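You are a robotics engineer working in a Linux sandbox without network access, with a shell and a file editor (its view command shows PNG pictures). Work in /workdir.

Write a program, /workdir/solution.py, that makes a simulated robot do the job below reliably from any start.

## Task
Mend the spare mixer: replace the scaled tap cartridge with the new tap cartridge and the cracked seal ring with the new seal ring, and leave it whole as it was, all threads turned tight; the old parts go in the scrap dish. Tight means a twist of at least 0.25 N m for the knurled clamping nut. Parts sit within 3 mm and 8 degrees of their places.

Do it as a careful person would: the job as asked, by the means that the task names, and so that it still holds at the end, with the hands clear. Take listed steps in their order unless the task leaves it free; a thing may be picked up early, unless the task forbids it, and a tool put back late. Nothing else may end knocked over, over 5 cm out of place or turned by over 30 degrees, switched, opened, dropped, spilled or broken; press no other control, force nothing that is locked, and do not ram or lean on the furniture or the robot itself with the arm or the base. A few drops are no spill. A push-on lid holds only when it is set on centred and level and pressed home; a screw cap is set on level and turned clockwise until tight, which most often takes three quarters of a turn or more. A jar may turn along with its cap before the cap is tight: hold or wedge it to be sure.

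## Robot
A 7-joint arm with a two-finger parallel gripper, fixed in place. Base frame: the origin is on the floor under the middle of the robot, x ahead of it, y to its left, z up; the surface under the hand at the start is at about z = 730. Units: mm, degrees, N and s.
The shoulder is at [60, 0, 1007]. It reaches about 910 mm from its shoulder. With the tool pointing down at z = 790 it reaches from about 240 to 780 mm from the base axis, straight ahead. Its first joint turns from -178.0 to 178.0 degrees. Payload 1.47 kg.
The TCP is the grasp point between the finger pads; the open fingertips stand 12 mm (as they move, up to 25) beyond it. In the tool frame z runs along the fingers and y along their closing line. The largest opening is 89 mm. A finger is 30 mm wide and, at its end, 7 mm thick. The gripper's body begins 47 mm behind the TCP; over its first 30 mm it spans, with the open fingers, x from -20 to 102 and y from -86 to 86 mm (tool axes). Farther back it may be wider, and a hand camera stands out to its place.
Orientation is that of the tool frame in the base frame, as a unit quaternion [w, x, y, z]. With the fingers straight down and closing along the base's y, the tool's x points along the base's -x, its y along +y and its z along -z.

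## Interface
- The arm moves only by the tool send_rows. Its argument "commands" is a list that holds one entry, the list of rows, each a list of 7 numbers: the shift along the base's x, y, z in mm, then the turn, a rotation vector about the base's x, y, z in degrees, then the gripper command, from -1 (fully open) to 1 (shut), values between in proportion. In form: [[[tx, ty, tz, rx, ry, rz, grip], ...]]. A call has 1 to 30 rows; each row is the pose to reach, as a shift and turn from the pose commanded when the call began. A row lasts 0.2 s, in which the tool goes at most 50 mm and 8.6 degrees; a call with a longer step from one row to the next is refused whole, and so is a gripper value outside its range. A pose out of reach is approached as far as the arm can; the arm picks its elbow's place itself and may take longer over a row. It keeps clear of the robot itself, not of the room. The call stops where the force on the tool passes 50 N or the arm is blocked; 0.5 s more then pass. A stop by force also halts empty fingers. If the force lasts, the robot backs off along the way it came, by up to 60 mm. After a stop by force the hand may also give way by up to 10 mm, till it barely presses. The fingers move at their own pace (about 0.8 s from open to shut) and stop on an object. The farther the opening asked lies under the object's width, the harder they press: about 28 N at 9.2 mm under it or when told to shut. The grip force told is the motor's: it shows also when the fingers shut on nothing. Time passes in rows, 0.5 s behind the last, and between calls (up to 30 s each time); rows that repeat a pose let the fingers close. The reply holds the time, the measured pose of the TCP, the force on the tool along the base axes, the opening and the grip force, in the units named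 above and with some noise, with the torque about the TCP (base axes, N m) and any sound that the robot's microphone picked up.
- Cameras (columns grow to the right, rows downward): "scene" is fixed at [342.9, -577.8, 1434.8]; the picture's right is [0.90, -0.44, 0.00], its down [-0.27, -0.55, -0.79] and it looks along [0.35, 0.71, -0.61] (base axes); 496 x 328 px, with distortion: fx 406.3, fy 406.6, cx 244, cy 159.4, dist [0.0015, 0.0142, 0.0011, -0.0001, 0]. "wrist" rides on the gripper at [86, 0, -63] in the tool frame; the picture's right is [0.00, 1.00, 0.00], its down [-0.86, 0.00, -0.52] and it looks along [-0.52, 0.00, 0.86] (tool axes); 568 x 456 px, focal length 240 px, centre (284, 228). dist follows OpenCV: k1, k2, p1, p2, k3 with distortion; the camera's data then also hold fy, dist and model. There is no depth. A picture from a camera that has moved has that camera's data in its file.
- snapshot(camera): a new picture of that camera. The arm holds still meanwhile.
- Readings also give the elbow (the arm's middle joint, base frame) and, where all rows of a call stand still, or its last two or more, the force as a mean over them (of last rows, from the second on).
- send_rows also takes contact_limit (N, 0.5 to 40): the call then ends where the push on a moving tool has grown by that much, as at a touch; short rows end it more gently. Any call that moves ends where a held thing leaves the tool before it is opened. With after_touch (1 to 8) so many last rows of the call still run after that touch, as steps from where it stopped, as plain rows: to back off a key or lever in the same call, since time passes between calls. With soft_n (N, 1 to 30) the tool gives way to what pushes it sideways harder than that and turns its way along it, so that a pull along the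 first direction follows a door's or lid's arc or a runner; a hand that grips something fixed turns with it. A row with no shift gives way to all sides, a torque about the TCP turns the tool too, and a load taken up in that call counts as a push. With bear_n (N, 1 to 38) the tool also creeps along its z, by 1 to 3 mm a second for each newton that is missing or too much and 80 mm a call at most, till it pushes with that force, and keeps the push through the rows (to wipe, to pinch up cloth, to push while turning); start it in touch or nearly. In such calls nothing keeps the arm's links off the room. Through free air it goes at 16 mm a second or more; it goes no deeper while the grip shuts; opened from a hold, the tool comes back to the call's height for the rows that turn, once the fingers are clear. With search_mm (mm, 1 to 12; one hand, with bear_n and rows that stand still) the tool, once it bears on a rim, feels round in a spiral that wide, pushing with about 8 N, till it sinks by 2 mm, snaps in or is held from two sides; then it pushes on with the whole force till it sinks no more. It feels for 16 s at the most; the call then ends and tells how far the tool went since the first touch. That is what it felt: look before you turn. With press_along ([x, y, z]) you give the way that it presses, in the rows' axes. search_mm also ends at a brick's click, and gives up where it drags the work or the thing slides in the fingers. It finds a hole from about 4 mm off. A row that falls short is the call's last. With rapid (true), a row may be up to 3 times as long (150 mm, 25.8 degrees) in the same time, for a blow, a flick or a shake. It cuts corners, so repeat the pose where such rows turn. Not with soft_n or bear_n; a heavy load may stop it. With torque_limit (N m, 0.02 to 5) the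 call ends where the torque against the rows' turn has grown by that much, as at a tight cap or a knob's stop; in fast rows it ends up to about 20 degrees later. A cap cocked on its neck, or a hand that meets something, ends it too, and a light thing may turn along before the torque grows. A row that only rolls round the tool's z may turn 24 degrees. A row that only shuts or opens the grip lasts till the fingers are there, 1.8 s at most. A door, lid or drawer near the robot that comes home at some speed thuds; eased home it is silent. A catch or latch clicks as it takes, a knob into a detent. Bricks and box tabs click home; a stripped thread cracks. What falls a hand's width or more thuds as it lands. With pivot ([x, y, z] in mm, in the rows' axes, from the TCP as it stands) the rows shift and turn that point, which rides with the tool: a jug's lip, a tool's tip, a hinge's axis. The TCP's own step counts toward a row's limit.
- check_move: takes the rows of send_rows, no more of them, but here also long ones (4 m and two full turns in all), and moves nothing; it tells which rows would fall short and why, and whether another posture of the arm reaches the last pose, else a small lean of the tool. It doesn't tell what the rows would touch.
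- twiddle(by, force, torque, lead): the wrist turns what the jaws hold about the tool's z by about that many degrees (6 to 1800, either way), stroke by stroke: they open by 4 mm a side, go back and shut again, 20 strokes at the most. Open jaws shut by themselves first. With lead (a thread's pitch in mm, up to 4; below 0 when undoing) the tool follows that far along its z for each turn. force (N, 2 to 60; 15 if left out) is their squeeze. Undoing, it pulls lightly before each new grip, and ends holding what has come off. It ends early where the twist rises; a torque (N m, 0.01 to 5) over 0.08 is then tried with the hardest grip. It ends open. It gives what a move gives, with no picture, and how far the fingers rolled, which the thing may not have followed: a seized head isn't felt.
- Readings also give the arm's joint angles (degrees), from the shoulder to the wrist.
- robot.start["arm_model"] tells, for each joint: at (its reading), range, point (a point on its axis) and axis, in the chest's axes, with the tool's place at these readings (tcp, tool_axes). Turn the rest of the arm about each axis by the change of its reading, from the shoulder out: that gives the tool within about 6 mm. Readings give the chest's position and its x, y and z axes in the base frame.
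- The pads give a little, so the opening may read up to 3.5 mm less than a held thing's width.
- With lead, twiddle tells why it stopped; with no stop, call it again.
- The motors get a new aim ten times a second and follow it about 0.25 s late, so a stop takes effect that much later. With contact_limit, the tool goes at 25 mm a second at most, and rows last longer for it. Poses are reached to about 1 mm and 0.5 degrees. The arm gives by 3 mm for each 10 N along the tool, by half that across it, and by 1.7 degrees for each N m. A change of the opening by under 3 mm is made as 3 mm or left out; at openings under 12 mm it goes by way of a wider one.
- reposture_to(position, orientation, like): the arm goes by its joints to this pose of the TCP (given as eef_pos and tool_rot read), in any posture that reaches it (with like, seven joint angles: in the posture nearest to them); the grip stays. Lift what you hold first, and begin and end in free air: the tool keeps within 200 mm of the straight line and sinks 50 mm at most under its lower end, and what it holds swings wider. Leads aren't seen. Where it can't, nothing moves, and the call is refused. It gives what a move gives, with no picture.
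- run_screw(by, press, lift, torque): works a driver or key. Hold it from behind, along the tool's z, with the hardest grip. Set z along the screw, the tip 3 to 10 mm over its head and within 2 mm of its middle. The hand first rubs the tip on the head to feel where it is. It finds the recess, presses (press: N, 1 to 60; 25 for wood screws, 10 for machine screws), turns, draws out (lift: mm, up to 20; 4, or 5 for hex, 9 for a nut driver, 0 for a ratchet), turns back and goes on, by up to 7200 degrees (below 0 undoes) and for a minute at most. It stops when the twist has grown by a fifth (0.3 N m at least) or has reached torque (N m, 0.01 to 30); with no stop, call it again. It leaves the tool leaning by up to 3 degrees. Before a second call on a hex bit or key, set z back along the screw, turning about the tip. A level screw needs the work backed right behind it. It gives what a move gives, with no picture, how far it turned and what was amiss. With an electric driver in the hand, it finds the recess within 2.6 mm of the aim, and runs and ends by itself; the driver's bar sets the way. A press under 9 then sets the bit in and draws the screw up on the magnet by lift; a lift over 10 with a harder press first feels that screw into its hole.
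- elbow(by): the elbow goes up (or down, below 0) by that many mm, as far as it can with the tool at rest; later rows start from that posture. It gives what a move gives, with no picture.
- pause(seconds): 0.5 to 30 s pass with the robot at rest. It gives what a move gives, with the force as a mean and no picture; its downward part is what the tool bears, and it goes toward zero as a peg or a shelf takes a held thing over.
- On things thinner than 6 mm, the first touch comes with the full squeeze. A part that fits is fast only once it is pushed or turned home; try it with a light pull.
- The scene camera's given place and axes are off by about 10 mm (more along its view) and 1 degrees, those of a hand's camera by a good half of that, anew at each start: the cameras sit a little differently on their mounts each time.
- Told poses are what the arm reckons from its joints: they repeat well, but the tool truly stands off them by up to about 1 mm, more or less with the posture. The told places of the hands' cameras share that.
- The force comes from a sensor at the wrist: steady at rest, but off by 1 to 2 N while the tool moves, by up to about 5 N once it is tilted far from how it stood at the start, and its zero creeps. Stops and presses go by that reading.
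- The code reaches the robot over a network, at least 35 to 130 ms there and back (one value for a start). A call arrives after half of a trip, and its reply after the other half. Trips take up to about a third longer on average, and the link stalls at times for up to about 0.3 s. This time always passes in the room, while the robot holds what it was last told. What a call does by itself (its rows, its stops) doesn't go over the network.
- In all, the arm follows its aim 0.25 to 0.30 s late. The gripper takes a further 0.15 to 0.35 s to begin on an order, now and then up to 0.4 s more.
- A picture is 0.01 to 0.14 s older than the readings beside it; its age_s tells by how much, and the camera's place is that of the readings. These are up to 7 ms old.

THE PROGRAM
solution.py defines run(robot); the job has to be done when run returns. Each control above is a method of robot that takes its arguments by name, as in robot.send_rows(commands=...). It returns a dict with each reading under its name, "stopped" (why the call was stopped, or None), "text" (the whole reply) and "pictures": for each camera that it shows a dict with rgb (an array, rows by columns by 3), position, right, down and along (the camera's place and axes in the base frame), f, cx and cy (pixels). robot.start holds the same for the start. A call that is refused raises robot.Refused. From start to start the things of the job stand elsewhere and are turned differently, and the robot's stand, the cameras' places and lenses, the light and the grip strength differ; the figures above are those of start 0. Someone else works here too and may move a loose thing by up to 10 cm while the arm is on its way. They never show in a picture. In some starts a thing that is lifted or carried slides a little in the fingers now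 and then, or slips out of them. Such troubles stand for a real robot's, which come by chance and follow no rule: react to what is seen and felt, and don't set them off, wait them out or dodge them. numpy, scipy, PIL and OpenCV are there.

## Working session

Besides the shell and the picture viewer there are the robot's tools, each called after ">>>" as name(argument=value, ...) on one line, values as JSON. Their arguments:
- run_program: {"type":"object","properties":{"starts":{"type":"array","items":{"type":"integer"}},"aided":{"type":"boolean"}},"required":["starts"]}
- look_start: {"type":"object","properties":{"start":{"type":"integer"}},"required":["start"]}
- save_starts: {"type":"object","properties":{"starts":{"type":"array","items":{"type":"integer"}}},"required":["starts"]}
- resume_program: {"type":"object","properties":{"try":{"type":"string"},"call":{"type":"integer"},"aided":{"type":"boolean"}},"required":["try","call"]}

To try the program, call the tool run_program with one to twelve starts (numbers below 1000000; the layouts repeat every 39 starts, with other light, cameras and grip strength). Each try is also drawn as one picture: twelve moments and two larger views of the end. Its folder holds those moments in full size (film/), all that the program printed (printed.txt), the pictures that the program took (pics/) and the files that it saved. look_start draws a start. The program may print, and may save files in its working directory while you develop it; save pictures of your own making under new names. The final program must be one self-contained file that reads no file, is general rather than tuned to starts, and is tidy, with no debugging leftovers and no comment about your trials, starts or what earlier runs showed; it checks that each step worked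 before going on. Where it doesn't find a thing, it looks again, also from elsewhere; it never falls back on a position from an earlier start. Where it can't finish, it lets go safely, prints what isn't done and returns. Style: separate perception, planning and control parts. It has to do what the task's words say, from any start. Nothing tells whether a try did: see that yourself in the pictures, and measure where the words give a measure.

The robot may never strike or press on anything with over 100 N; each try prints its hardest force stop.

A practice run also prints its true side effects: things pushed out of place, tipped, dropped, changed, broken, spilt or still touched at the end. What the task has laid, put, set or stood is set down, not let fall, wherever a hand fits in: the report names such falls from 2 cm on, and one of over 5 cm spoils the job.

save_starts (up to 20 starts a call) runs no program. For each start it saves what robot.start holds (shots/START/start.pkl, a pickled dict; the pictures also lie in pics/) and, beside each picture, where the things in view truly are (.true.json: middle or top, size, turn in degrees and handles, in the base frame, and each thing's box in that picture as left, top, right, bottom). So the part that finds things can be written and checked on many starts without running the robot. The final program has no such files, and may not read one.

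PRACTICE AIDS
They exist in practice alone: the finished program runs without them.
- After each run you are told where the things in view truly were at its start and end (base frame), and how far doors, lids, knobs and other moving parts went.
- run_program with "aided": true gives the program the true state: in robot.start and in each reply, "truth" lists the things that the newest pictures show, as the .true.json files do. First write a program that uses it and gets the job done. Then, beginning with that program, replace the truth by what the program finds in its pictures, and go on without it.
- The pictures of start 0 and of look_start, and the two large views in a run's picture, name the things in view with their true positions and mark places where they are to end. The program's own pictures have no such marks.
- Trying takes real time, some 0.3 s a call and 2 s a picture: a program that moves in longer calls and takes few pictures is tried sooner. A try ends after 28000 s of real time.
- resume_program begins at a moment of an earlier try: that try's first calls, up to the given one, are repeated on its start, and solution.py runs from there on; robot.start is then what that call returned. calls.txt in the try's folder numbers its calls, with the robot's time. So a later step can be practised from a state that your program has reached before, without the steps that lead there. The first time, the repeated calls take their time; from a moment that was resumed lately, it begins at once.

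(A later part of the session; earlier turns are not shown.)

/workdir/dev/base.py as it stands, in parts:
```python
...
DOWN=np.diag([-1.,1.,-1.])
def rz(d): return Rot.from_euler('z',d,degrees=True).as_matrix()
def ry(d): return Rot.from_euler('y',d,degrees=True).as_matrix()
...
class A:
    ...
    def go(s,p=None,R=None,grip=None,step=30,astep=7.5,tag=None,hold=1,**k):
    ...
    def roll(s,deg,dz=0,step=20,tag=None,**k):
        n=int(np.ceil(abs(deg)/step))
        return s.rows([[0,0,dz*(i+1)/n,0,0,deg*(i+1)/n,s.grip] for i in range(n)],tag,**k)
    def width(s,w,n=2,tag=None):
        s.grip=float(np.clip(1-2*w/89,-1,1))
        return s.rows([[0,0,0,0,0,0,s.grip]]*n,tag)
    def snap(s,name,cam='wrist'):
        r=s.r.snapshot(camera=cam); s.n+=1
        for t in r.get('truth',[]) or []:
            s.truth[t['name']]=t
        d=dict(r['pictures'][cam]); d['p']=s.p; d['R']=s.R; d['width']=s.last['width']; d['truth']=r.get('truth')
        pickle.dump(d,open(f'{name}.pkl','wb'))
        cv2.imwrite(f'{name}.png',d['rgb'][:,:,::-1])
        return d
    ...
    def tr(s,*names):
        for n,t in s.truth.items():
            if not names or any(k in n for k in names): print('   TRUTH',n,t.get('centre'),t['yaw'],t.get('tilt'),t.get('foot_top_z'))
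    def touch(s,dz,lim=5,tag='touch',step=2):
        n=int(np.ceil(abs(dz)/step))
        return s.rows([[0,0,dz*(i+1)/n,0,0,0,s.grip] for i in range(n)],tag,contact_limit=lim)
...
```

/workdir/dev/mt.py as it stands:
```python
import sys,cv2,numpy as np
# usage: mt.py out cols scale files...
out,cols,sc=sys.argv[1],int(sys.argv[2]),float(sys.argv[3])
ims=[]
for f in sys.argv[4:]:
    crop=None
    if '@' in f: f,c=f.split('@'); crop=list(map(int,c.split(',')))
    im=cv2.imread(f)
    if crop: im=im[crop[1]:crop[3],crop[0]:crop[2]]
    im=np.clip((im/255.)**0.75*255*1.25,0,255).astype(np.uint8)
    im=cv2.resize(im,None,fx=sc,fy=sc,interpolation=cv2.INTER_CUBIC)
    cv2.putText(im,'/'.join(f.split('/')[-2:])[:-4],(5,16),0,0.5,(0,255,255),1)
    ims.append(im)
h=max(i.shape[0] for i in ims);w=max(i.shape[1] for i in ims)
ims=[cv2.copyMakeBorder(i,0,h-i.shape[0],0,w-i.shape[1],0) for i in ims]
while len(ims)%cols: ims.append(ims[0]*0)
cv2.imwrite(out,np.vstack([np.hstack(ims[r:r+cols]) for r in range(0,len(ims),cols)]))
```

View /workdir/tmp/m.png

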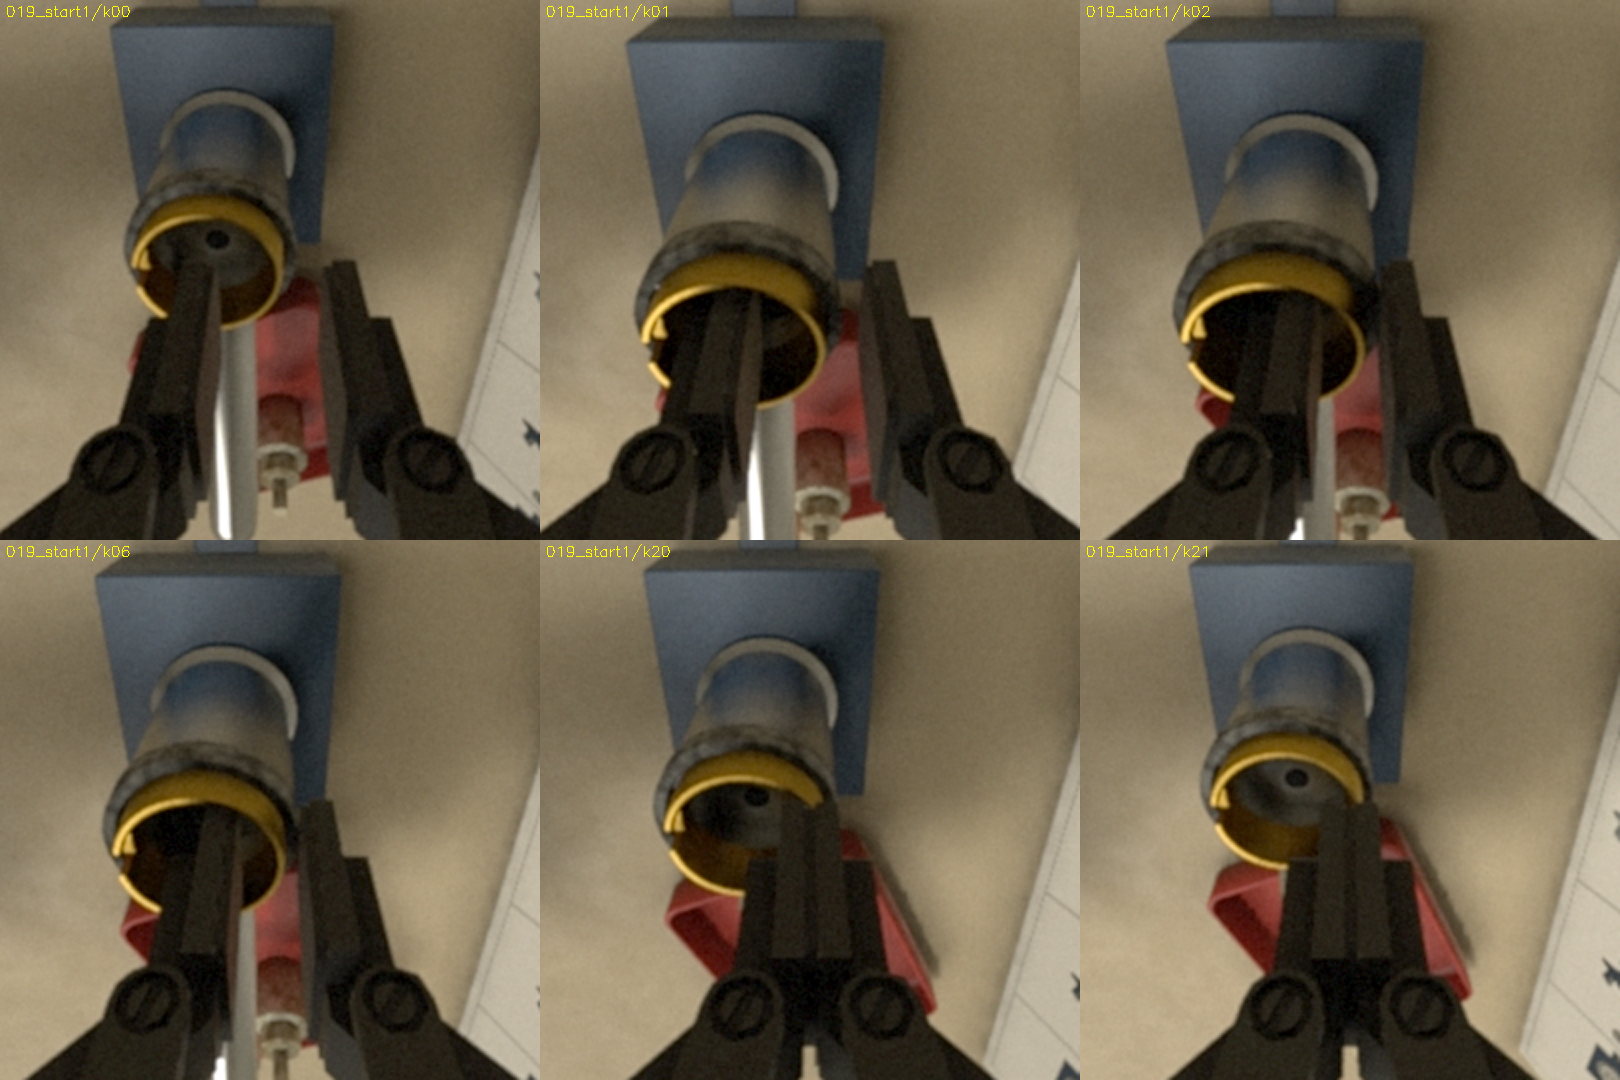

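>>> resume_program(try="runs/016_start1", call=93, aided=true)

```text
start 1: the program ran to its end; ended at 200 s after 33 calls; force stops 2, the hardest at 56 N; side effects: old seal ring is still touched; picture: runs/020_start1/film.png
truly, at the start (base frame, mm): new tap cartridge middle [714.0, 239.0, 764.0], turned -175.0 degrees; new seal ring middle [506.0, 96.0, 734.0], turned 70.0 degrees; dome cover middle [615.0, 8.0, 854.0], turned -90.0 degrees; tap handle middle [615.0, -31.0, 889.0], turned -90.0 degrees; scrap dish top [632.0, -182.0, 734.0], turned -67.0 degrees
truly, at the end (base frame, mm): new seal ring middle [506.0, 96.0, 734.0], turned 70.0 degrees; knurled clamping nut middle [430.0, 181.0, 742.0], turned -99.0 degrees; dome cover middle [431.0, 60.0, 750.0], turned -90.0 degrees; tap handle middle [431.0, -99.0, 743.0], turned -90.0 degrees; scaled tap cartridge middle [638.0, -208.0, 768.0], turned 1.0 degrees; cracked seal ring middle [615.0, 7.0, 836.0], turned -90.0 degrees; scrap dish top [632.0, -182.0, 734.0], turned -67.0 degrees; scrap dish middle [632.0, -182.0, 744.0], turned -67.0 degrees; tap leaflet middle [862.0, -129.0, 863.0], turned -88.0 degrees
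[3 pre] p=[631.7   7.  885. ] y=-90.2 F=[ 0.5  0.5 -0.2] Tz=0.0 w=23.8 g=0 j7=-86 
[5 touch] p=[631.8   7.  858.6] y=-90.1 F=[ 0.6  0.3 -0.3] Tz=0.01 w=23.8 g=0 j7=-86 
   TRUTH cracked seal ring [615.0, 8.0, 836.0] -90.0 0 [832.0, 840.0]
[8 w12] p=[631.3   7.1 858.4] y=-90.1 F=[-1.6 -0.6 -0.2] Tz=0.05 w=12.5 g=2 j7=-86 
[10 w11] p=[631.2   7.3 858.7] y=-89.8 F=[-1.4 -0.3 -0.3] Tz=0.1 w=12.9 g=4 j7=-86 
[12 w10] p=[631.2   7.3 858.9] y=-89.7 F=[-1.3 -0.6 -0.5] Tz=0.13 w=12.5 g=8 j7=-86 
   TRUTH cracked seal ring [614.0, 8.0, 836.0] -90.0 0 [832.0, 840.0]
[14 up] p=[631.2   7.3 858.9] y=-89.7 F=[-0.5 -2.  -4.6] Tz=0.15 w=12.5 g=7 j7=-86 
   TRUTH cracked seal ring [614.0, 8.0, 836.0] -90.0 0 [832.0, 840.0]
[16 up] p=[631.2   7.4 858.9] y=-89.7 F=[ 0.8 -2.3 -8.9] Tz=0.15 w=12.5 g=8 j7=-86 
   TRUTH cracked seal ring [614.0, 8.0, 836.0] -90.0 0 [832.0, 840.0]
[18 up] p=[631.2   7.4 859. ] y=-89.7 F=[  2.6  -2.2 -12.3] Tz=0.15 w=12.1 g=8 j7=-86 
   TRUTH cracked seal ring [614.0, 8.0, 836.0] -90.0 0 [832.0, 840.0]
[20 up] p=[631.3   7.3 859.2] y=-89.7 F=[  4.5  -2.2 -15.4] Tz=0.15 w=12.1 g=8 j7=-86 
   TRUTH cracked seal ring [614.0, 8.0, 836.0] -90.0 0 [832.0, 841.0]
[22 up] p=[631.3   7.3 859.5] y=-89.8 F=[  5.6  -2.1 -17.1] Tz=0.1 w=12.1 g=8 j7=-86 
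   TRUTH cracked seal ring [614.0, 8.0, 837.0] -90.0 0 [833.0, 841.0]
[24 up] p=[631.4   7.1 860.4] y=-89.8 F=[  6.6  -2.1 -18.9] Tz=0.08 w=12.1 g=8 j7=-86 
   TRUTH cracked seal ring [614.0, 8.0, 838.0] -90.0 0 [833.0, 842.0]
[26 up] p=[631.6   7.1 862.5] y=-89.8 F=[-1.7 -1.1 -3. ] Tz=0.0 w=12.5 g=8 j7=-86 stops so far: 1, the hardest at 50 N | stopped in row 3: the force on the tool passed its limit at 50 N (the readings are from after the stop)
   TRUTH cracked seal ring [614.0, 8.0, 840.0] -90.0 0 [836.0, 844.0]
[28 shut] p=[631.5   7.1 862.5] y=-89.8 F=[ 0.4  0.7 -0.8] Tz=0.0 w=12.1 g=28 j7=-86 stops so far: 1, the hardest at 50 N
   TRUTH cracked seal ring [614.0, 8.0, 840.0] -90.0 1 [835.0, 844.0]
[30 up] p=[631.4   7.1 862.5] y=-89.8 F=[  8.8   0.8 -17.1] Tz=0.02 w=12.1 g=28 j7=-86 stops so far: 1, the hardest at 50 N
   TRUTH cracked seal ring [614.0, 8.0, 840.0] -90.0 1 [835.0, 844.0]
[32 up] p=[630.3   6.9 864.3] y=-89.8 F=[-0.1  0.1 -0.1] Tz=0.0 w=21.8 g=0 j7=-86 stops so far: 2, the hardest at 56 N | stopped in row 3: the force on the tool passed its limit at 56 N (the readings are from after the stop)
   TRUTH cracked seal ring [615.0, 7.0, 836.0] -90.0 0 [832.0, 840.0]
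```

```bash
cd /workdir; cat > dev/e13.py <<'E'
def run(robot):
    a=A(robot); a.snap('z','scene'); T=a.truth
    mx,my=615,7.6
    R=rz(-90)@DOWN
    a.width(0); a.go([mx+17,my,882],R,tag='pre'); a.touch(-16,2,step=0.6,tag='rim'); a.go([mx+17,my,885])
    a.width(18); a.go([mx+17.5,my,885],R,tag='pre'); a.snap('k00')
    a.touch(-24.5,5,step=2); a.snap('k01'); a.tr('crack')
    for i in range(8):
        a.go(a.cp+[-0.7,0,0],tag='side',hold=2)
        if a.F[0]>2.5: break
    a.snap('k02'); a.tr('crack')
    for i in range(7):
        r=a.go(a.cp+[0,0,2],step=1,tag='up'); a.snap(f'k{i+3:02d}'); a.tr('crack')
        if r['stopped']: break
    rows=[[1.5*(i+1),0,0,0,0,0,1-2*(18-3*(i+1))/89] for i in range(3)]
    a.rows(rows,tag='close'); a.snap('k19'); a.tr('crack')
    a.width(0,tag='shut'); a.snap('k20'); a.tr('crack')
    a.go(a.cp+[0,0,10],step=2,tag='up'); a.snap('k21'); a.tr('crack')
    a.go(a.cp+[0,0,60],step=10,tag='up'); a.snap('k22'); a.tr('crack')
E
cat dev/base.py dev/e13.py > solution.py
```

```text
(no output)
```

>>> resume_program(try="runs/016_start1", call=93, aided=true)

```text
start 1: the program ran to its end; ended at 205 s after 40 calls; force stops 0; side effects: none; picture: runs/021_start1/film.png
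truly, at the start (base frame, mm): new tap cartridge middle [714.0, 239.0, 764.0], turned -175.0 degrees; new seal ring middle [506.0, 96.0, 734.0], turned 70.0 degrees; dome cover middle [615.0, 8.0, 854.0], turned -90.0 degrees; tap handle middle [615.0, -31.0, 889.0], turned -90.0 degrees; scrap dish top [632.0, -182.0, 734.0], turned -67.0 degrees
truly, at the end (base frame, mm): new seal ring middle [506.0, 96.0, 734.0], turned 70.0 degrees; knurled clamping nut middle [430.0, 181.0, 742.0], turned -99.0 degrees; dome cover middle [431.0, 60.0, 750.0], turned -90.0 degrees; tap handle middle [431.0, -99.0, 743.0], turned -90.0 degrees; scaled tap cartridge middle [638.0, -208.0, 768.0], turned 1.0 degrees; cracked seal ring middle [615.0, 8.0, 836.0], turned -87.0 degrees; scrap dish top [632.0, -182.0, 734.0], turned -67.0 degrees; scrap dish middle [632.0, -182.0, 744.0], turned -67.0 degrees; tap leaflet middle [862.0, -129.0, 863.0], turned -88.0 degrees
  7.3 860.3] y=-90.2 F=[ 0.6  0.3 -0.3] Tz=0.02 w=17.9 g=0 j7=-86 
   TRUTH cracked seal ring [615.0, 8.0, 836.0] -90.0 0 [832.0, 840.0]
[11 side] p=[631.9   7.3 860.7] y=-90.2 F=[ 0.5  0.4 -0.2] Tz=0.01 w=17.9 g=0 j7=-86 
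[12 side] p=[631.4   7.8 860.7] y=-90.2 F=[ 0.6  0.3 -0.3] Tz=0.01 w=17.9 g=0 j7=-86 
[13 side] p=[629.5   7.3 860.7] y=-90.2 F=[ 0.6  0.4 -0.3] Tz=0.0 w=17.9 g=0 j7=-86 
[14 side] p=[629.5   7.3 860.7] y=-90.2 F=[ 0.5  0.4 -0.3] Tz=0.0 w=17.9 g=0 j7=-86 
[15 side] p=[628.8   8.  860.5] y=-90.2 F=[ 0.6  0.5 -0.4] Tz=0.01 w=17.9 g=0 j7=-86 
[16 side] p=[628.3   7.2 860.6] y=-90.2 F=[ 1.1  0.8 -0.6] Tz=0.0 w=17.9 g=0 j7=-86 
[17 side] p=[628.    7.3 860.7] y=-90.2 F=[ 3.  -0.4 -0.9] Tz=0.0 w=18.3 g=2 j7=-86 
   TRUTH cracked seal ring [614.0, 8.0, 836.0] -90.0 0 [832.0, 840.0]
[19 up] p=[627.9   7.1 861. ] y=-90.2 F=[ 4.7 -0.3 -3.3] Tz=0.0 w=18.7 g=2 j7=-86 
   TRUTH cracked seal ring [614.0, 8.0, 836.0] -90.0 1 [832.0, 841.0]
[21 up] p=[628.2   7.5 863.8] y=-90.2 F=[ 2.3  0.3 -1.3] Tz=0.01 w=18.3 g=1 j7=-86 
   TRUTH cracked seal ring [614.0, 8.0, 838.0] -90.0 4 [832.0, 844.0]
[23 up] p=[628.1   7.4 864.9] y=-90.2 F=[ 4.  -0.2 -2.8] Tz=0.01 w=18.3 g=2 j7=-86 
   TRUTH cracked seal ring [614.0, 8.0, 838.0] -90.0 5 [832.0, 845.0]
[25 up] p=[628.1   7.3 867.8] y=-90.2 F=[ 2.   0.2 -1.5] Tz=0.01 w=18.3 g=1 j7=-86 
   TRUTH cracked seal ring [615.0, 8.0, 839.0] -90.0 7 [832.0, 846.0]
[27 up] p=[628.    7.7 869.4] y=-90.2 F=[ 3.   0.  -2.1] Tz=0.02 w=18.3 g=1 j7=-86 
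   TRUTH cracked seal ring [615.0, 8.0, 839.0] -90.0 8 [831.0, 847.0]
[29 up] p=[627.6   7.6 872.2] y=-90.1 F=[ 0.4  0.2 -0.4] Tz=0.01 w=17.9 g=0 j7=-86 
   TRUTH cracked seal ring [615.0, 8.0, 836.0] -87.0 0 [832.0, 840.0]
[31 up] p=[627.5   7.4 874.2] y=-90.1 F=[ 0.5  0.3 -0.6] Tz=0.01 w=17.9 g=0 j7=-86 
   TRUTH cracked seal ring [615.0, 8.0, 836.0] -87.0 0 [832.0, 840.0]
[33 close] p=[631.8   7.4 874.1] y=-89.7 F=[ 0.6  0.5 -0.5] Tz=0.01 w=9.8 g=0 j7=-86 
   TRUTH cracked seal ring [615.0, 8.0, 836.0] -87.0 0 [832.0, 840.0]
[35 shut] p=[631.8   7.3 874.1] y=-90.2 F=[ 0.5  0.4 -0.6] Tz=0.0 w=0.0 g=23 j7=-86 
   TRUTH cracked seal ring [615.0, 8.0, 836.0] -87.0 0 [832.0, 840.0]
[37 up] p=[631.9   7.2 884.7] y=-90.2 F=[ 0.7  0.3 -0.5] Tz=0.0 w=0.0 g=24 j7=-86 
   TRUTH cracked seal ring [615.0, 8.0, 836.0] -87.0 0 [832.0, 840.0]
[39 up] p=[631.8   7.4 944.8] y=-90.2 F=[ 0.3  0.4 -0.5] Tz=0.01 w=0.0 g=23 j7=-87 
   TRUTH cracked seal ring [615.0, 8.0, 836.0] -87.0 0 [832.0, 840.0]
```

```bash
cd /workdir; head -8 runs/021_start1/printed.txt; tail -32 runs/018_start1/printed.txt | cut -c1-170; python3 dev/mt.py tmp/m.png 4 1.5 runs/018_start1/k{05,10,11,12,13,14,15,17}.png@150,130,420,420
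```

```text
[3 pre] p=[631.5   7.4 881.4] y=-90.2 F=[ 0.3  0.4 -0.3] Tz=0.01 w=0.0 g=21 j7=-86 
[4 rim] p=[631.3   7.1 872.1] y=-90.2 F=[0.  0.3 0.3] Tz=0.02 w=0.0 g=21 j7=-86 stopped in row 20: the force on the tool changed by as much as was asked
[7 pre] p=[631.9   7.4 884.9] y=-90.2 F=[ 0.6  0.4 -0.5] Tz=0.02 w=17.9 g=0 j7=-86 
[9 touch] p=[631.9   7.3 860.3] y=-90.2 F=[ 0.6  0.3 -0.3] Tz=0.02 w=17.9 g=0 j7=-86 
   TRUTH cracked seal ring [615.0, 8.0, 836.0] -90.0 0 [832.0, 840.0]
[11 side] p=[631.9   7.3 860.7] y=-90.2 F=[ 0.5  0.4 -0.2] Tz=0.01 w=17.9 g=0 j7=-86 
[12 side] p=[631.4   7.8 860.7] y=-90.2 F=[ 0.6  0.3 -0.3] Tz=0.01 w=17.9 g=0 j7=-86 
[13 side] p=[629.5   7.3 860.7] y=-90.2 F=[ 0.6  0.4 -0.3] Tz=0.0 w=17.9 g=0 j7=-86 
chest axes: [[1.0, 0.0, 0.0], [0.0, 1.0, 0.0], [0.0, 0.0, 1.0]]
[12 pre] p=[614.4   7.7 906.7] y=180.0 F=[ 0.4  0.4 -0.9] Tz=0.01 w=34.3 g=28 j7=6 
   TRUTH new tap cartridge [614.0, 9.0, 887.0] 99.0 1 [853.0, 921.0]
[14 touch] p=[615.4   6.9 883.4] y=180.0 F=[ 3.1 -0.7  0.2] Tz=0.02 w=34.3 g=28 j7=6 stopped in row 20: the force on the tool changed by as much as was asked
   TRUTH new tap cartridge [615.0, 8.0, 864.0] 99.0 1 [829.0, 898.0]
   TRUTH new tap cartridge [614.0, 8.0, 862.0] 99.0 4 [827.0, 898.0]
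[22 grip] p=[505.5  96.5 756.3] y=-90.1 F=[0.2 0.4 1.3] Tz=0.01 w=21.4 g=28 j7=-65 
   TRUTH new seal ring [615.0, 7.0, 897.0] 68.0 1 [893.0, 902.0]
[27 touch] p=[615.3   7.7 917.6] y=-90.1 F=[ 0.5  0.3 -0.5] Tz=0.01 w=36.3 g=29 j7=-83 
   TRUTH new seal ring [616.0, 7.0, 895.0] 68.0 1 [891.0, 900.0]
[29 touch] p=[615.1   7.7 915.7] y=-90.1 F=[ 0.4  0.4 -0.5] Tz=0.02 w=37.8 g=28 j7=-83 
   TRUTH new seal ring [617.0, 7.0, 894.0] 68.0 1 [889.0, 898.0]
[31 touch] p=[615.1   7.6 913.4] y=-90.1 F=[ 0.6  0.4 -0.5] Tz=0.01 w=38.6 g=28 j7=-83 
   TRUTH new seal ring [617.0, 7.0, 892.0] 68.0 1 [887.0, 896.0]
[33 touch] p=[615.2   7.7 911.7] y=-90.1 F=[ 0.5  0.4 -0.4] Tz=0.01 w=39.4 g=28 j7=-83 
   TRUTH new seal ring [617.0, 8.0, 890.0] 68.0 1 [885.0, 894.0]
[35 touch] p=[615.2   7.9 909.6] y=-90.1 F=[ 0.5  0.6 -0.4] Tz=0.0 w=39.4 g=28 j7=-83 
   TRUTH new seal ring [617.0, 8.0, 888.0] 68.0 1 [883.0, 892.0]
[37 touch] p=[615.2   7.6 907.5] y=-90.1 F=[ 0.7  0.3 -0.6] Tz=0.01 w=39.4 g=28 j7=-83 
   TRUTH new seal ring [617.0, 8.0, 885.0] 68.0 1 [881.0, 890.0]
[39 touch] p=[615.    7.9 906.1] y=-90.1 F=[ 0.5  0.4 -0.6] Tz=0.02 w=39.8 g=28 j7=-83 
   TRUTH new seal ring [617.0, 8.0, 884.0] 68.0 1 [880.0, 889.0]
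[41 touch] p=[615.3   7.7 904.1] y=-90.1 F=[ 0.7  0.5 -0.4] Tz=0.02 w=39.8 g=28 j7=-83 
   TRUTH new seal ring [617.0, 8.0, 882.0] 68.0 1 [878.0, 886.0]
[43 touch] p=[615.    7.9 901.6] y=-90.1 F=[ 0.5  0.6 -0.3] Tz=0.01 w=40.6 g=28 j7=-83 
   TRUTH new seal ring [617.0, 7.0, 880.0] 68.0 1 [875.0, 884.0]
[45 touch] p=[615.    7.8 899.4] y=-90.1 F=[ 0.5  0.6 -0.7] Tz=0.02 w=41.0 g=29 j7=-83 
   TRUTH new seal ring [617.0, 7.0, 878.0] 68.0 1 [873.0, 882.0]
[47 touch] p=[615.    7.6 897.7] y=-90.1 F=[ 0.5  0.5 -0.5] Tz=0.02 w=41.0 g=27 j7=-83 
   TRUTH new seal ring [617.0, 7.0, 876.0] 68.0 1 [871.0, 880.0]
[49 touch] p=[615.2   7.5 895.3] y=-90.1 F=[ 0.5  0.4 -0.3] Tz=0.01 w=41.0 g=28 j7=-83 
   TRUTH new seal ring [617.0, 7.0, 873.0] 68.0 1 [868.0, 878.0]
```

View /workdir/tmp/m.png

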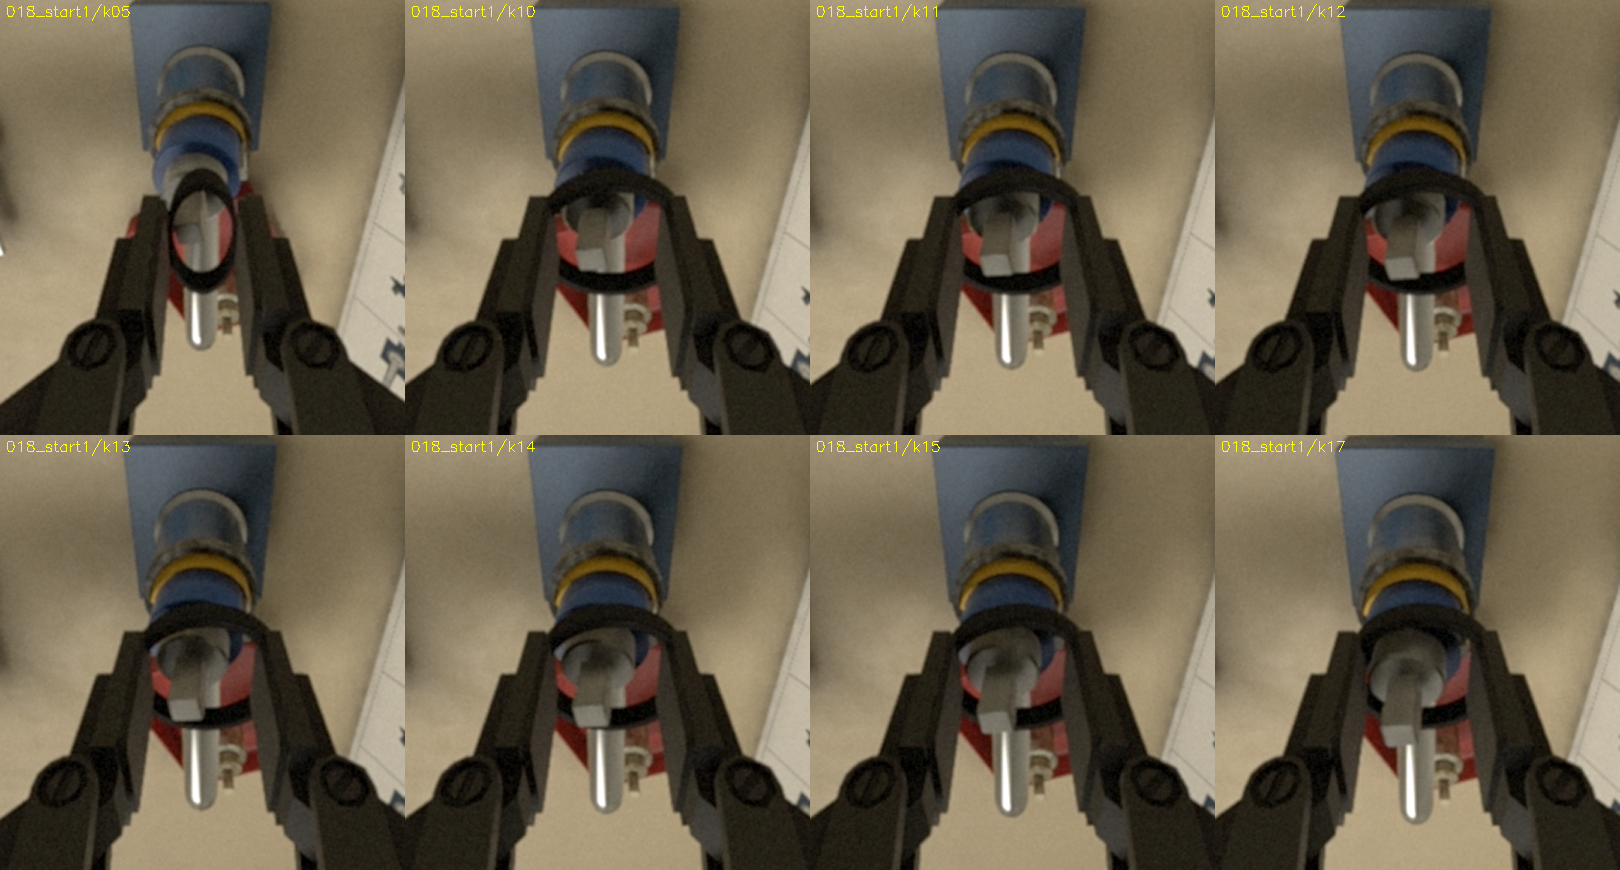

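```bash
cd /workdir; grep -n snapshot runs/016_start1/calls.txt | head; cat runs/016_start1/printed.txt | cut -c1-150 | sed -n 10,22p
cat > dev/e14.py <<'E'
def run(robot):
    a=A(robot); a.snap('z','scene'); T=a.truth
    mx,my=615,7.6
    R=rz(-180)@DOWN
    a.width(62); a.go([mx,my,930],R); a.go([mx,my,857]); a.width(0,tag='ring'); a.snap('k00'); a.tr('crack')
    a.go([mx,my,887],step=3,tag='up'); a.snap('k01'); a.tr('crack')
    a.go([mx+8,my,887],step=2,tag='shift'); a.snap('k02'); a.tr('crack')
    a.touch(-6,2,step=0.5); a.snap('k03'); a.tr('crack')
    a.width(58,tag='open'); a.snap('k04'); a.tr('crack','scaled')
    a.go([mx,my,930]); a.width(30); a.snap('k05'); a.go([mx,my,900]); a.width(0,tag='stem'); a.snap('k06'); a.tr('crack','scaled')
    a.go([mx,my,940],step=3,tag='up'); a.snap('k07'); a.tr('crack','scaled')
    a.go([mx,my,1000],step=10,tag='up'); a.snap('k08'); a.tr('crack','scaled')
    a.go([612,-200,1000],step=30,tag='over'); a.snap('k09'); a.tr('crack','scaled')
E
cat dev/base.py dev/e14.py > solution.py
```

```text
57:57 119.6 s snapshot
61:61 124.4 s snapshot
73:73 137.7 s snapshot
80:80 148.8 s snapshot
85:85 156.0 s snapshot
87:87 157.8 s snapshot
89:89 160.3 s snapshot
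91:91 163.5 s snapshot
[36 undo] p=[615.3   6.8 871.1] y=-39.9 F=[-0.2 -2.8 -0.2] Tz=-0.03 w=47.2 g=28 j7=-136 
[39 grip] p=[615.1   7.5 871.1] y=40.1 F=[ 0.4  0.  -0.1] Tz=0.03 w=46.8 g=28 j7=129 
[40 undo] p=[614.9   6.7 872.3] y=-39.8 F=[ 0.9 -2.5 -0.8] Tz=-0.02 w=46.8 g=28 j7=-136 
[43 grip] p=[615.1   7.6 872.5] y=40.0 F=[0.4 0.2 0.1] Tz=0.02 w=47.2 g=28 j7=129 
[44 undo] p=[615.3   7.  873.5] y=-39.7 F=[-0.3 -2.6 -0.8] Tz=0.01 w=47.2 g=28 j7=-136 
[45 pull] p=[615.2   8.  885.7] y=-40.0 F=[ 0.6  0.1 -1.3] Tz=0.0 w=47.2 g=27 j7=-136 
[60 cart] p=[615.2   7.4 875.7] y=179.9 F=[ 0.2  0.  -0.2] Tz=0.01 w=34.7 g=28 j7=1 
[62 pull] p=[615.2   7.6 878.4] y=179.9 F=[ 0.1 -1.1 -1.4] Tz=0.01 w=34.7 g=28 j7=1 
[63 pull] p=[615.3   7.5 881.9] y=179.9 F=[ 0.1 -0.3 -0.8] Tz=0.02 w=34.7 g=28 j7=1 
[64 pull] p=[615.    7.5 885.5] y=179.9 F=[ 0.4 -0.3 -0.6] Tz=0.01 w=34.7 g=28 j7=1 
[65 pull] p=[615.3   7.2 887.3] y=179.9 F=[ 0.3  0.1 -1. ] Tz=0.02 w=34.7 g=28 j7=1 
[66 pull] p=[615.    7.3 890.8] y=179.9 F=[ 0.6  0.2 -1.2] Tz=-0.01 w=34.7 g=27 j7=1 
[67 pull] p=[615.6   7.4 894. ] y=179.9 F=[ 0.1 -0.9 -0.8] Tz=0.0 w=34.7 g=28 j7=1 
```

>>> resume_program(try="runs/016_start1", call=56, aided=true)

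```text
start 1: the program ran to its end; ended at 147 s after 26 calls; force stops 0; side effects: old cartridge is still touched; picture: runs/022_start1/film.png
truly, at the start (base frame, mm): new tap cartridge middle [714.0, 239.0, 764.0], turned -175.0 degrees; new seal ring middle [506.0, 96.0, 734.0], turned 70.0 degrees; dome cover middle [615.0, 8.0, 854.0], turned -90.0 degrees; tap handle middle [615.0, -31.0, 889.0], turned -90.0 degrees; scrap dish top [632.0, -182.0, 734.0], turned -67.0 degrees
truly, at the end (base frame, mm): new seal ring middle [506.0, 96.0, 734.0], turned 70.0 degrees; knurled clamping nut middle [430.0, 181.0, 742.0], turned -99.0 degrees; dome cover middle [431.0, 60.0, 750.0], turned -90.0 degrees; tap handle middle [431.0, -99.0, 743.0], turned -90.0 degrees; scaled tap cartridge middle [612.0, -200.0, 957.0], turned -89.0 degrees; cracked seal ring middle [616.0, -200.0, 952.0], turned -88.0 degrees; scrap dish top [632.0, -182.0, 734.0], turned -67.0 degrees; scrap dish middle [632.0, -182.0, 744.0], turned -67.0 degrees; tap leaflet middle [862.0, -129.0, 863.0], turned -88.0 degrees
[5 ring] p=[614.6   7.9 857.7] y=-180.0 F=[ 0.4  0.3 -0.1] Tz=0.02 w=47.2 g=28 j7=1 
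   TRUTH cracked seal ring [615.0, 8.0, 836.0] -90.0 0 [832.0, 840.0]
[7 up] p=[614.7   7.4 886.9] y=-180.0 F=[ 0.5  0.4 -0.5] Tz=0.0 w=47.2 g=28 j7=1 
   TRUTH cracked seal ring [615.0, 8.0, 866.0] -90.0 0 [861.0, 870.0]
[9 shift] p=[622.7   7.5 886.8] y=-180.0 F=[ 0.6  0.4 -0.6] Tz=0.0 w=47.2 g=28 j7=1 
   TRUTH cracked seal ring [623.0, 8.0, 865.0] -90.0 0 [861.0, 869.0]
[11 touch] p=[622.8   7.5 885.7] y=-180.0 F=[0.4 0.6 0.1] Tz=0.0 w=47.2 g=28 j7=1 stopped in row 6: the force on the tool changed by as much as was asked
   TRUTH cracked seal ring [623.0, 8.0, 864.0] -90.0 0 [860.0, 868.0]
[13 open] p=[622.8   7.5 885.7] y=-180.0 F=[ 0.5  0.5 -0.4] Tz=-0.01 w=58.5 g=0 j7=1 
   TRUTH scaled tap cartridge [614.0, 8.0, 856.0] -89.0 0 [822.0, 890.0]
   TRUTH cracked seal ring [619.0, 8.0, 854.0] -86.0 31 [838.0, 870.0]
[19 stem] p=[614.4   7.6 899.6] y=-180.0 F=[ 0.4  0.4 -0.3] Tz=0.02 w=9.4 g=28 j7=1 
   TRUTH scaled tap cartridge [614.0, 8.0, 856.0] -89.0 0 [822.0, 890.0]
   TRUTH cracked seal ring [619.0, 9.0, 854.0] -87.0 31 [837.0, 870.0]
[21 up] p=[615.    7.3 939.7] y=-180.0 F=[ 0.5  0.4 -1. ] Tz=-0.01 w=9.4 g=28 j7=1 
   TRUTH scaled tap cartridge [615.0, 8.0, 896.0] -89.0 0 [862.0, 930.0]
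   TRUTH cracked seal ring [619.0, 8.0, 892.0] -88.0 35 [875.0, 909.0]
[23 up] p=[614.5   7.8 999.7] y=-180.0 F=[ 0.4  0.3 -1.1] Tz=0.0 w=9.4 g=28 j7=1 
   TRUTH scaled tap cartridge [614.0, 8.0, 956.0] -89.0 0 [922.0, 990.0]
   TRUTH cracked seal ring [618.0, 8.0, 952.0] -88.0 35 [935.0, 970.0]
[25 over] p=[ 611.8 -200.2 1000.2] y=-180.0 F=[ 0.6  0.6 -0.8] Tz=0.01 w=9.4 g=28 j7=-22 
   TRUTH scaled tap cartridge [612.0, -200.0, 957.0] -89.0 0 [922.0, 991.0]
   TRUTH cracked seal ring [616.0, -200.0, 952.0] -88.0 35 [935.0, 970.0]
```

```bash
cd /workdir; d=$(ls -d runs/* | tail -1); echo $d; cut -c1-200 $d/printed.txt; python3 dev/mt.py tmp/m.png 4 1.5 $d/k{00,02,03,04,05,06,07,09}.png@150,130,420,420
```

```text
runs/022_start1
[5 ring] p=[614.6   7.9 857.7] y=-180.0 F=[ 0.4  0.3 -0.1] Tz=0.02 w=47.2 g=28 j7=1 
   TRUTH cracked seal ring [615.0, 8.0, 836.0] -90.0 0 [832.0, 840.0]
[7 up] p=[614.7   7.4 886.9] y=-180.0 F=[ 0.5  0.4 -0.5] Tz=0.0 w=47.2 g=28 j7=1 
   TRUTH cracked seal ring [615.0, 8.0, 866.0] -90.0 0 [861.0, 870.0]
[9 shift] p=[622.7   7.5 886.8] y=-180.0 F=[ 0.6  0.4 -0.6] Tz=0.0 w=47.2 g=28 j7=1 
   TRUTH cracked seal ring [623.0, 8.0, 865.0] -90.0 0 [861.0, 869.0]
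[11 touch] p=[622.8   7.5 885.7] y=-180.0 F=[0.4 0.6 0.1] Tz=0.0 w=47.2 g=28 j7=1 stopped in row 6: the force on the tool changed by as much as was asked
   TRUTH cracked seal ring [623.0, 8.0, 864.0] -90.0 0 [860.0, 868.0]
[13 open] p=[622.8   7.5 885.7] y=-180.0 F=[ 0.5  0.5 -0.4] Tz=-0.01 w=58.5 g=0 j7=1 
   TRUTH scaled tap cartridge [614.0, 8.0, 856.0] -89.0 0 [822.0, 890.0]
   TRUTH cracked seal ring [619.0, 8.0, 854.0] -86.0 31 [838.0, 870.0]
[19 stem] p=[614.4   7.6 899.6] y=-180.0 F=[ 0.4  0.4 -0.3] Tz=0.02 w=9.4 g=28 j7=1 
   TRUTH scaled tap cartridge [614.0, 8.0, 856.0] -89.0 0 [822.0, 890.0]
   TRUTH cracked seal ring [619.0, 9.0, 854.0] -87.0 31 [837.0, 870.0]
[21 up] p=[615.    7.3 939.7] y=-180.0 F=[ 0.5  0.4 -1. ] Tz=-0.01 w=9.4 g=28 j7=1 
   TRUTH scaled tap cartridge [615.0, 8.0, 896.0] -89.0 0 [862.0, 930.0]
   TRUTH cracked seal ring [619.0, 8.0, 892.0] -88.0 35 [875.0, 909.0]
[23 up] p=[614.5   7.8 999.7] y=-180.0 F=[ 0.4  0.3 -1.1] Tz=0.0 w=9.4 g=28 j7=1 
   TRUTH scaled tap cartridge [614.0, 8.0, 956.0] -89.0 0 [922.0, 990.0]
   TRUTH cracked seal ring [618.0, 8.0, 952.0] -88.0 35 [935.0, 970.0]
[25 over] p=[ 611.8 -200.2 1000.2] y=-180.0 F=[ 0.6  0.6 -0.8] Tz=0.01 w=9.4 g=28 j7=-22 
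   TRUTH scaled tap cartridge [612.0, -200.0, 957.0] -89.0 0 [922.0, 991.0]
   TRUTH cracked seal ring [616.0, -200.0, 952.0] -88.0 35 [935.0, 970.0]
```

View /workdir/tmp/m.png

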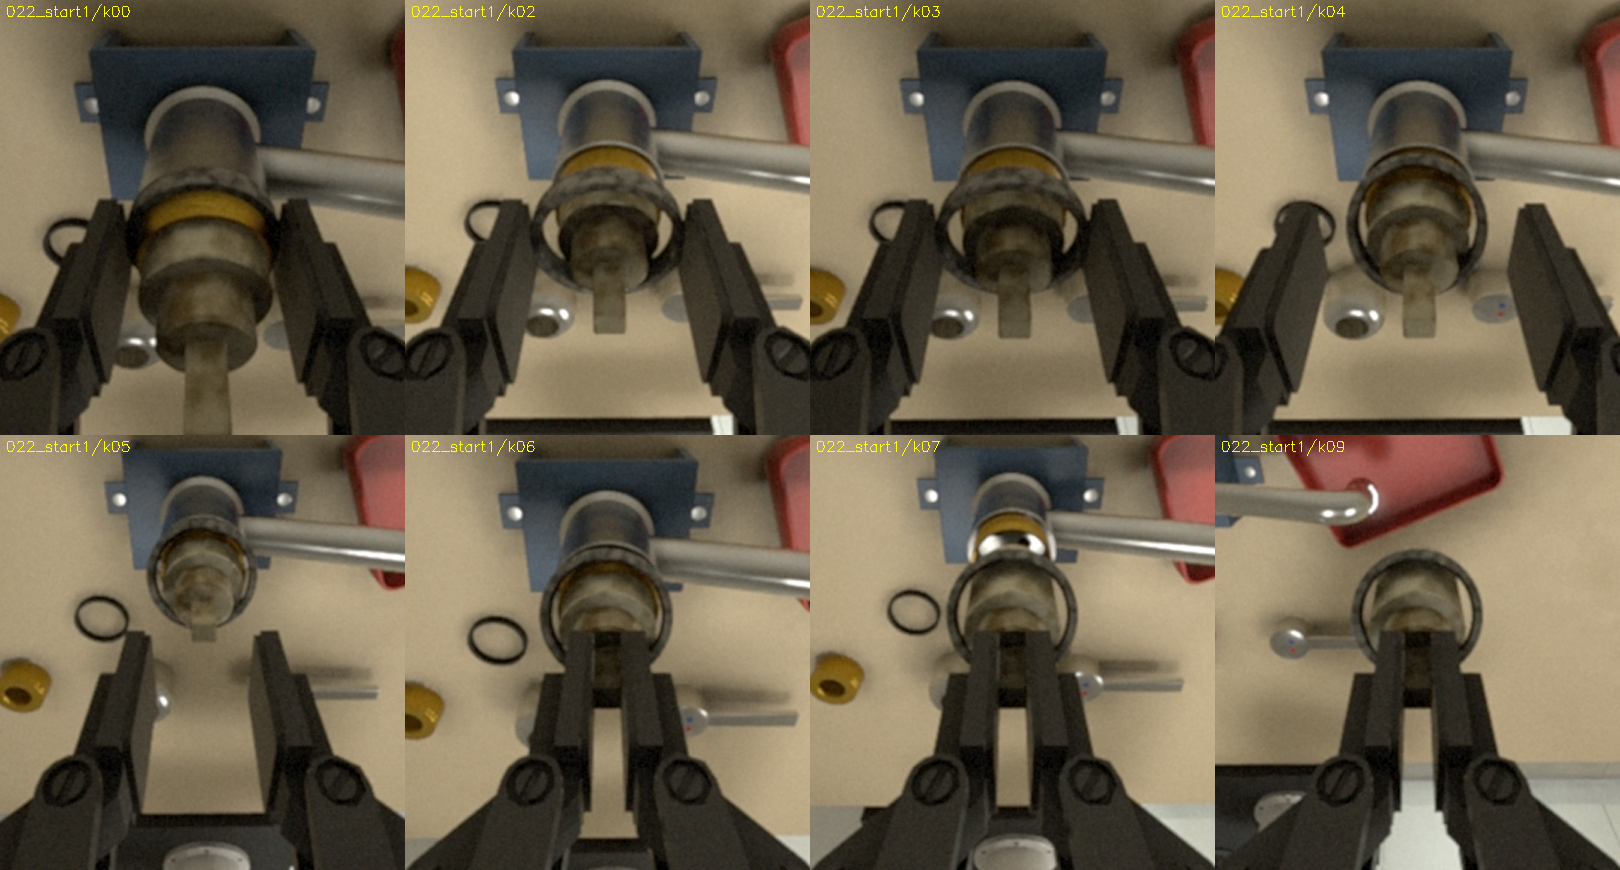

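```bash
cd /workdir; cat > dev/e15.py <<'E'
def run(robot):
    a=A(robot,1); a.snap('z','scene'); T=a.truth
    mx,my=615,7.6
    R=rz(-180)@DOWN
    x,y=500,-200
    a.go([x,y,1000],R); a.go([x,y,815]); a.touch(-14,3,step=1); a.snap('k00'); a.tr('crack','scaled')
    a.width(62); a.snap('k01'); a.tr('crack','scaled')
    c=np.array([x+4,y,759.5])
    a.go(c+[0,0,19]); a.width(0,tag='ring'); a.snap('k02'); a.tr('crack','scaled')
    def pose(c,th):
        Rr=ry(th)@R
        return c-Rr[:,2]*19,Rr
    for cc,th in (([x+4,y,762],0),([x+3,y,765],-14),([x+1,y,766],-28),([x,y,766],-30),([x,y,755],-30),([x,y,744],-30)):
        a.go(*pose(np.array(cc),th),step=3,astep=3,tag='lev'); a.snap(f'k1{-th}_{cc[2]}'); a.tr('crack','scaled')
    a.width(60); a.go(a.cp-a.cR[:,2]*90); a.snap('k03'); a.tr('crack','scaled')
    a.go([x,y,965],R)
    # new cartridge
    cx,cy=714,239
    a.go([cx-20,cy-20,965],rz(-135)@DOWN);a.go([cx,cy,900],rz(-85)@DOWN,tag='t');
    a.roll(-180,tag='roll'); a.width(60); a.go([cx,cy,830],rz(-265)@DOWN); a.snap('k20'); a.go([cx,cy,784],tag='dn'); a.width(0,tag='grip'); a.snap('k21'); a.tr('new tap')
    a.go([cx,cy,900],step=20); a.go([cx-30,cy-30,970],step=20); a.go([mx,my,970],rz(-180)@DOWN); a.go([mx,my,910],tag='pre'); a.snap('k22'); a.tr('new tap')
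    a.touch(-40,6,step=1.5); a.snap('k23'); a.tr('new tap')
E
cat dev/base.py dev/e15.py > solution.py
```

```text
(no output)
```

>>> resume_program(try="runs/022_start1", call=81, aided=true)

```text
start 1: the program ran to its end; ended at 198 s after 42 calls; force stops 0; side effects: cartridge is still touched; picture: runs/023_start1/film.png
truly, at the start (base frame, mm): new tap cartridge middle [714.0, 239.0, 764.0], turned -175.0 degrees; new seal ring middle [506.0, 96.0, 734.0], turned 70.0 degrees; dome cover middle [615.0, 8.0, 854.0], turned -90.0 degrees; tap handle middle [615.0, -31.0, 889.0], turned -90.0 degrees; scrap dish top [632.0, -182.0, 734.0], turned -67.0 degrees
truly, at the end (base frame, mm): new tap cartridge middle [617.0, 9.0, 882.0], turned -90.0 degrees; new seal ring middle [506.0, 96.0, 734.0], turned 70.0 degrees; knurled clamping nut middle [430.0, 181.0, 742.0], turned -99.0 degrees; dome cover middle [431.0, 60.0, 750.0], turned -90.0 degrees; tap handle middle [431.0, -99.0, 743.0], turned -90.0 degrees; scaled tap cartridge middle [500.0, -200.0, 764.0], turned -91.0 degrees; cracked seal ring middle [499.0, -199.0, 734.0], turned -89.0 degrees; scrap dish top [632.0, -182.0, 734.0], turned -67.0 degrees; scrap dish middle [632.0, -182.0, 744.0], turned -67.0 degrees; tap leaflet middle [862.0, -129.0, 863.0], turned -88.0 degrees
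ge [500.0, -199.0, 764.0] -90.0 0 [730.0, 798.0]
   TRUTH cracked seal ring [504.0, -199.0, 760.0] -88.0 35 [743.0, 777.0]
[11 lev] p=[ 503.7 -199.4  780.7] y=180.0 F=[ 0.6  0.4 -0.6] Tz=0.01 w=47.2 g=27 j7=-28 
   TRUTH scaled tap cartridge [500.0, -199.0, 764.0] -90.0 0 [730.0, 798.0]
   TRUTH cracked seal ring [504.0, -199.0, 762.0] -88.0 35 [745.0, 779.0]
[13 lev] p=[ 498.9 -199.4  784. ] y=180.0 F=[ 0.3  0.6 -0.6] Tz=0.0 w=47.2 g=28 j7=-43 
   TRUTH scaled tap cartridge [500.0, -199.0, 764.0] -90.0 0 [730.0, 798.0]
   TRUTH cracked seal ring [503.0, -199.0, 766.0] -88.0 21 [754.0, 778.0]
[15 lev] p=[ 492.2 -199.9  782.7] y=-179.9 F=[ 0.3  0.3 -0.5] Tz=-0.01 w=47.2 g=27 j7=-93 
   TRUTH scaled tap cartridge [501.0, -199.0, 764.0] -90.0 0 [730.0, 798.0]
   TRUTH cracked seal ring [501.0, -200.0, 766.0] -88.0 7 [759.0, 773.0]
[17 lev] p=[ 490.9 -199.1  782.3] y=-179.8 F=[-0.2  0.7 -0.7] Tz=-0.04 w=47.2 g=28 j7=-106 
   TRUTH scaled tap cartridge [500.0, -200.0, 764.0] -91.0 0 [730.0, 798.0]
   TRUTH cracked seal ring [500.0, -199.0, 766.0] -88.0 5 [760.0, 772.0]
[19 lev] p=[ 490.8 -199.4  771.3] y=-179.8 F=[ 0.2  0.6 -0.8] Tz=-0.03 w=47.2 g=28 j7=-120 
   TRUTH scaled tap cartridge [500.0, -200.0, 764.0] -91.0 0 [730.0, 798.0]
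   TRUTH cracked seal ring [500.0, -199.0, 755.0] -88.0 5 [749.0, 762.0]
[21 lev] p=[ 490.7 -199.9  760.2] y=-179.8 F=[ 0.1  0.2 -0.6] Tz=-0.01 w=47.2 g=28 j7=-133 
   TRUTH scaled tap cartridge [500.0, -200.0, 764.0] -91.0 0 [730.0, 798.0]
   TRUTH cracked seal ring [500.0, -200.0, 744.0] -88.0 5 [738.0, 751.0]
   TRUTH scaled tap cartridge [500.0, -200.0, 764.0] -91.0 0 [730.0, 798.0]
   TRUTH cracked seal ring [499.0, -199.0, 734.0] -89.0 0 [730.0, 738.0]
[28 t] p=[713.8 238.9 899.7] y=-85.1 F=[ 0.2  0.6 -0.5] Tz=0.01 w=60.5 g=0 j7=-61 
[29 roll] p=[713.6 240.4 899.6] y=94.9 F=[ 0.3  0.4 -0.6] Tz=0.0 w=60.5 g=0 j7=114 
[33 dn] p=[713.9 239.3 784.2] y=95.2 F=[ 0.5  0.5 -0.5] Tz=0.0 w=60.5 g=0 j7=117 
[34 grip] p=[713.9 239.2 784.3] y=95.2 F=[ 0.4  0.4 -0.5] Tz=0.0 w=34.7 g=28 j7=117 
   TRUTH new tap cartridge [714.0, 239.0, 764.0] -175.0 0 [730.0, 798.0]
[39 pre] p=[615.1   8.5 909.6] y=180.0 F=[ 0.3  0.4 -0.9] Tz=0.02 w=34.7 g=27 j7=20 
   TRUTH new tap cartridge [617.0, 9.0, 889.0] -90.0 0 [855.0, 923.0]
[41 touch] p=[615.3   7.8 902.3] y=-179.9 F=[0.  0.3 0.4] Tz=0.02 w=34.7 g=27 j7=20 stopped in row 9: the force on the tool changed by as much as was asked
   TRUTH new tap cartridge [617.0, 9.0, 882.0] -90.0 0 [848.0, 916.0]
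```

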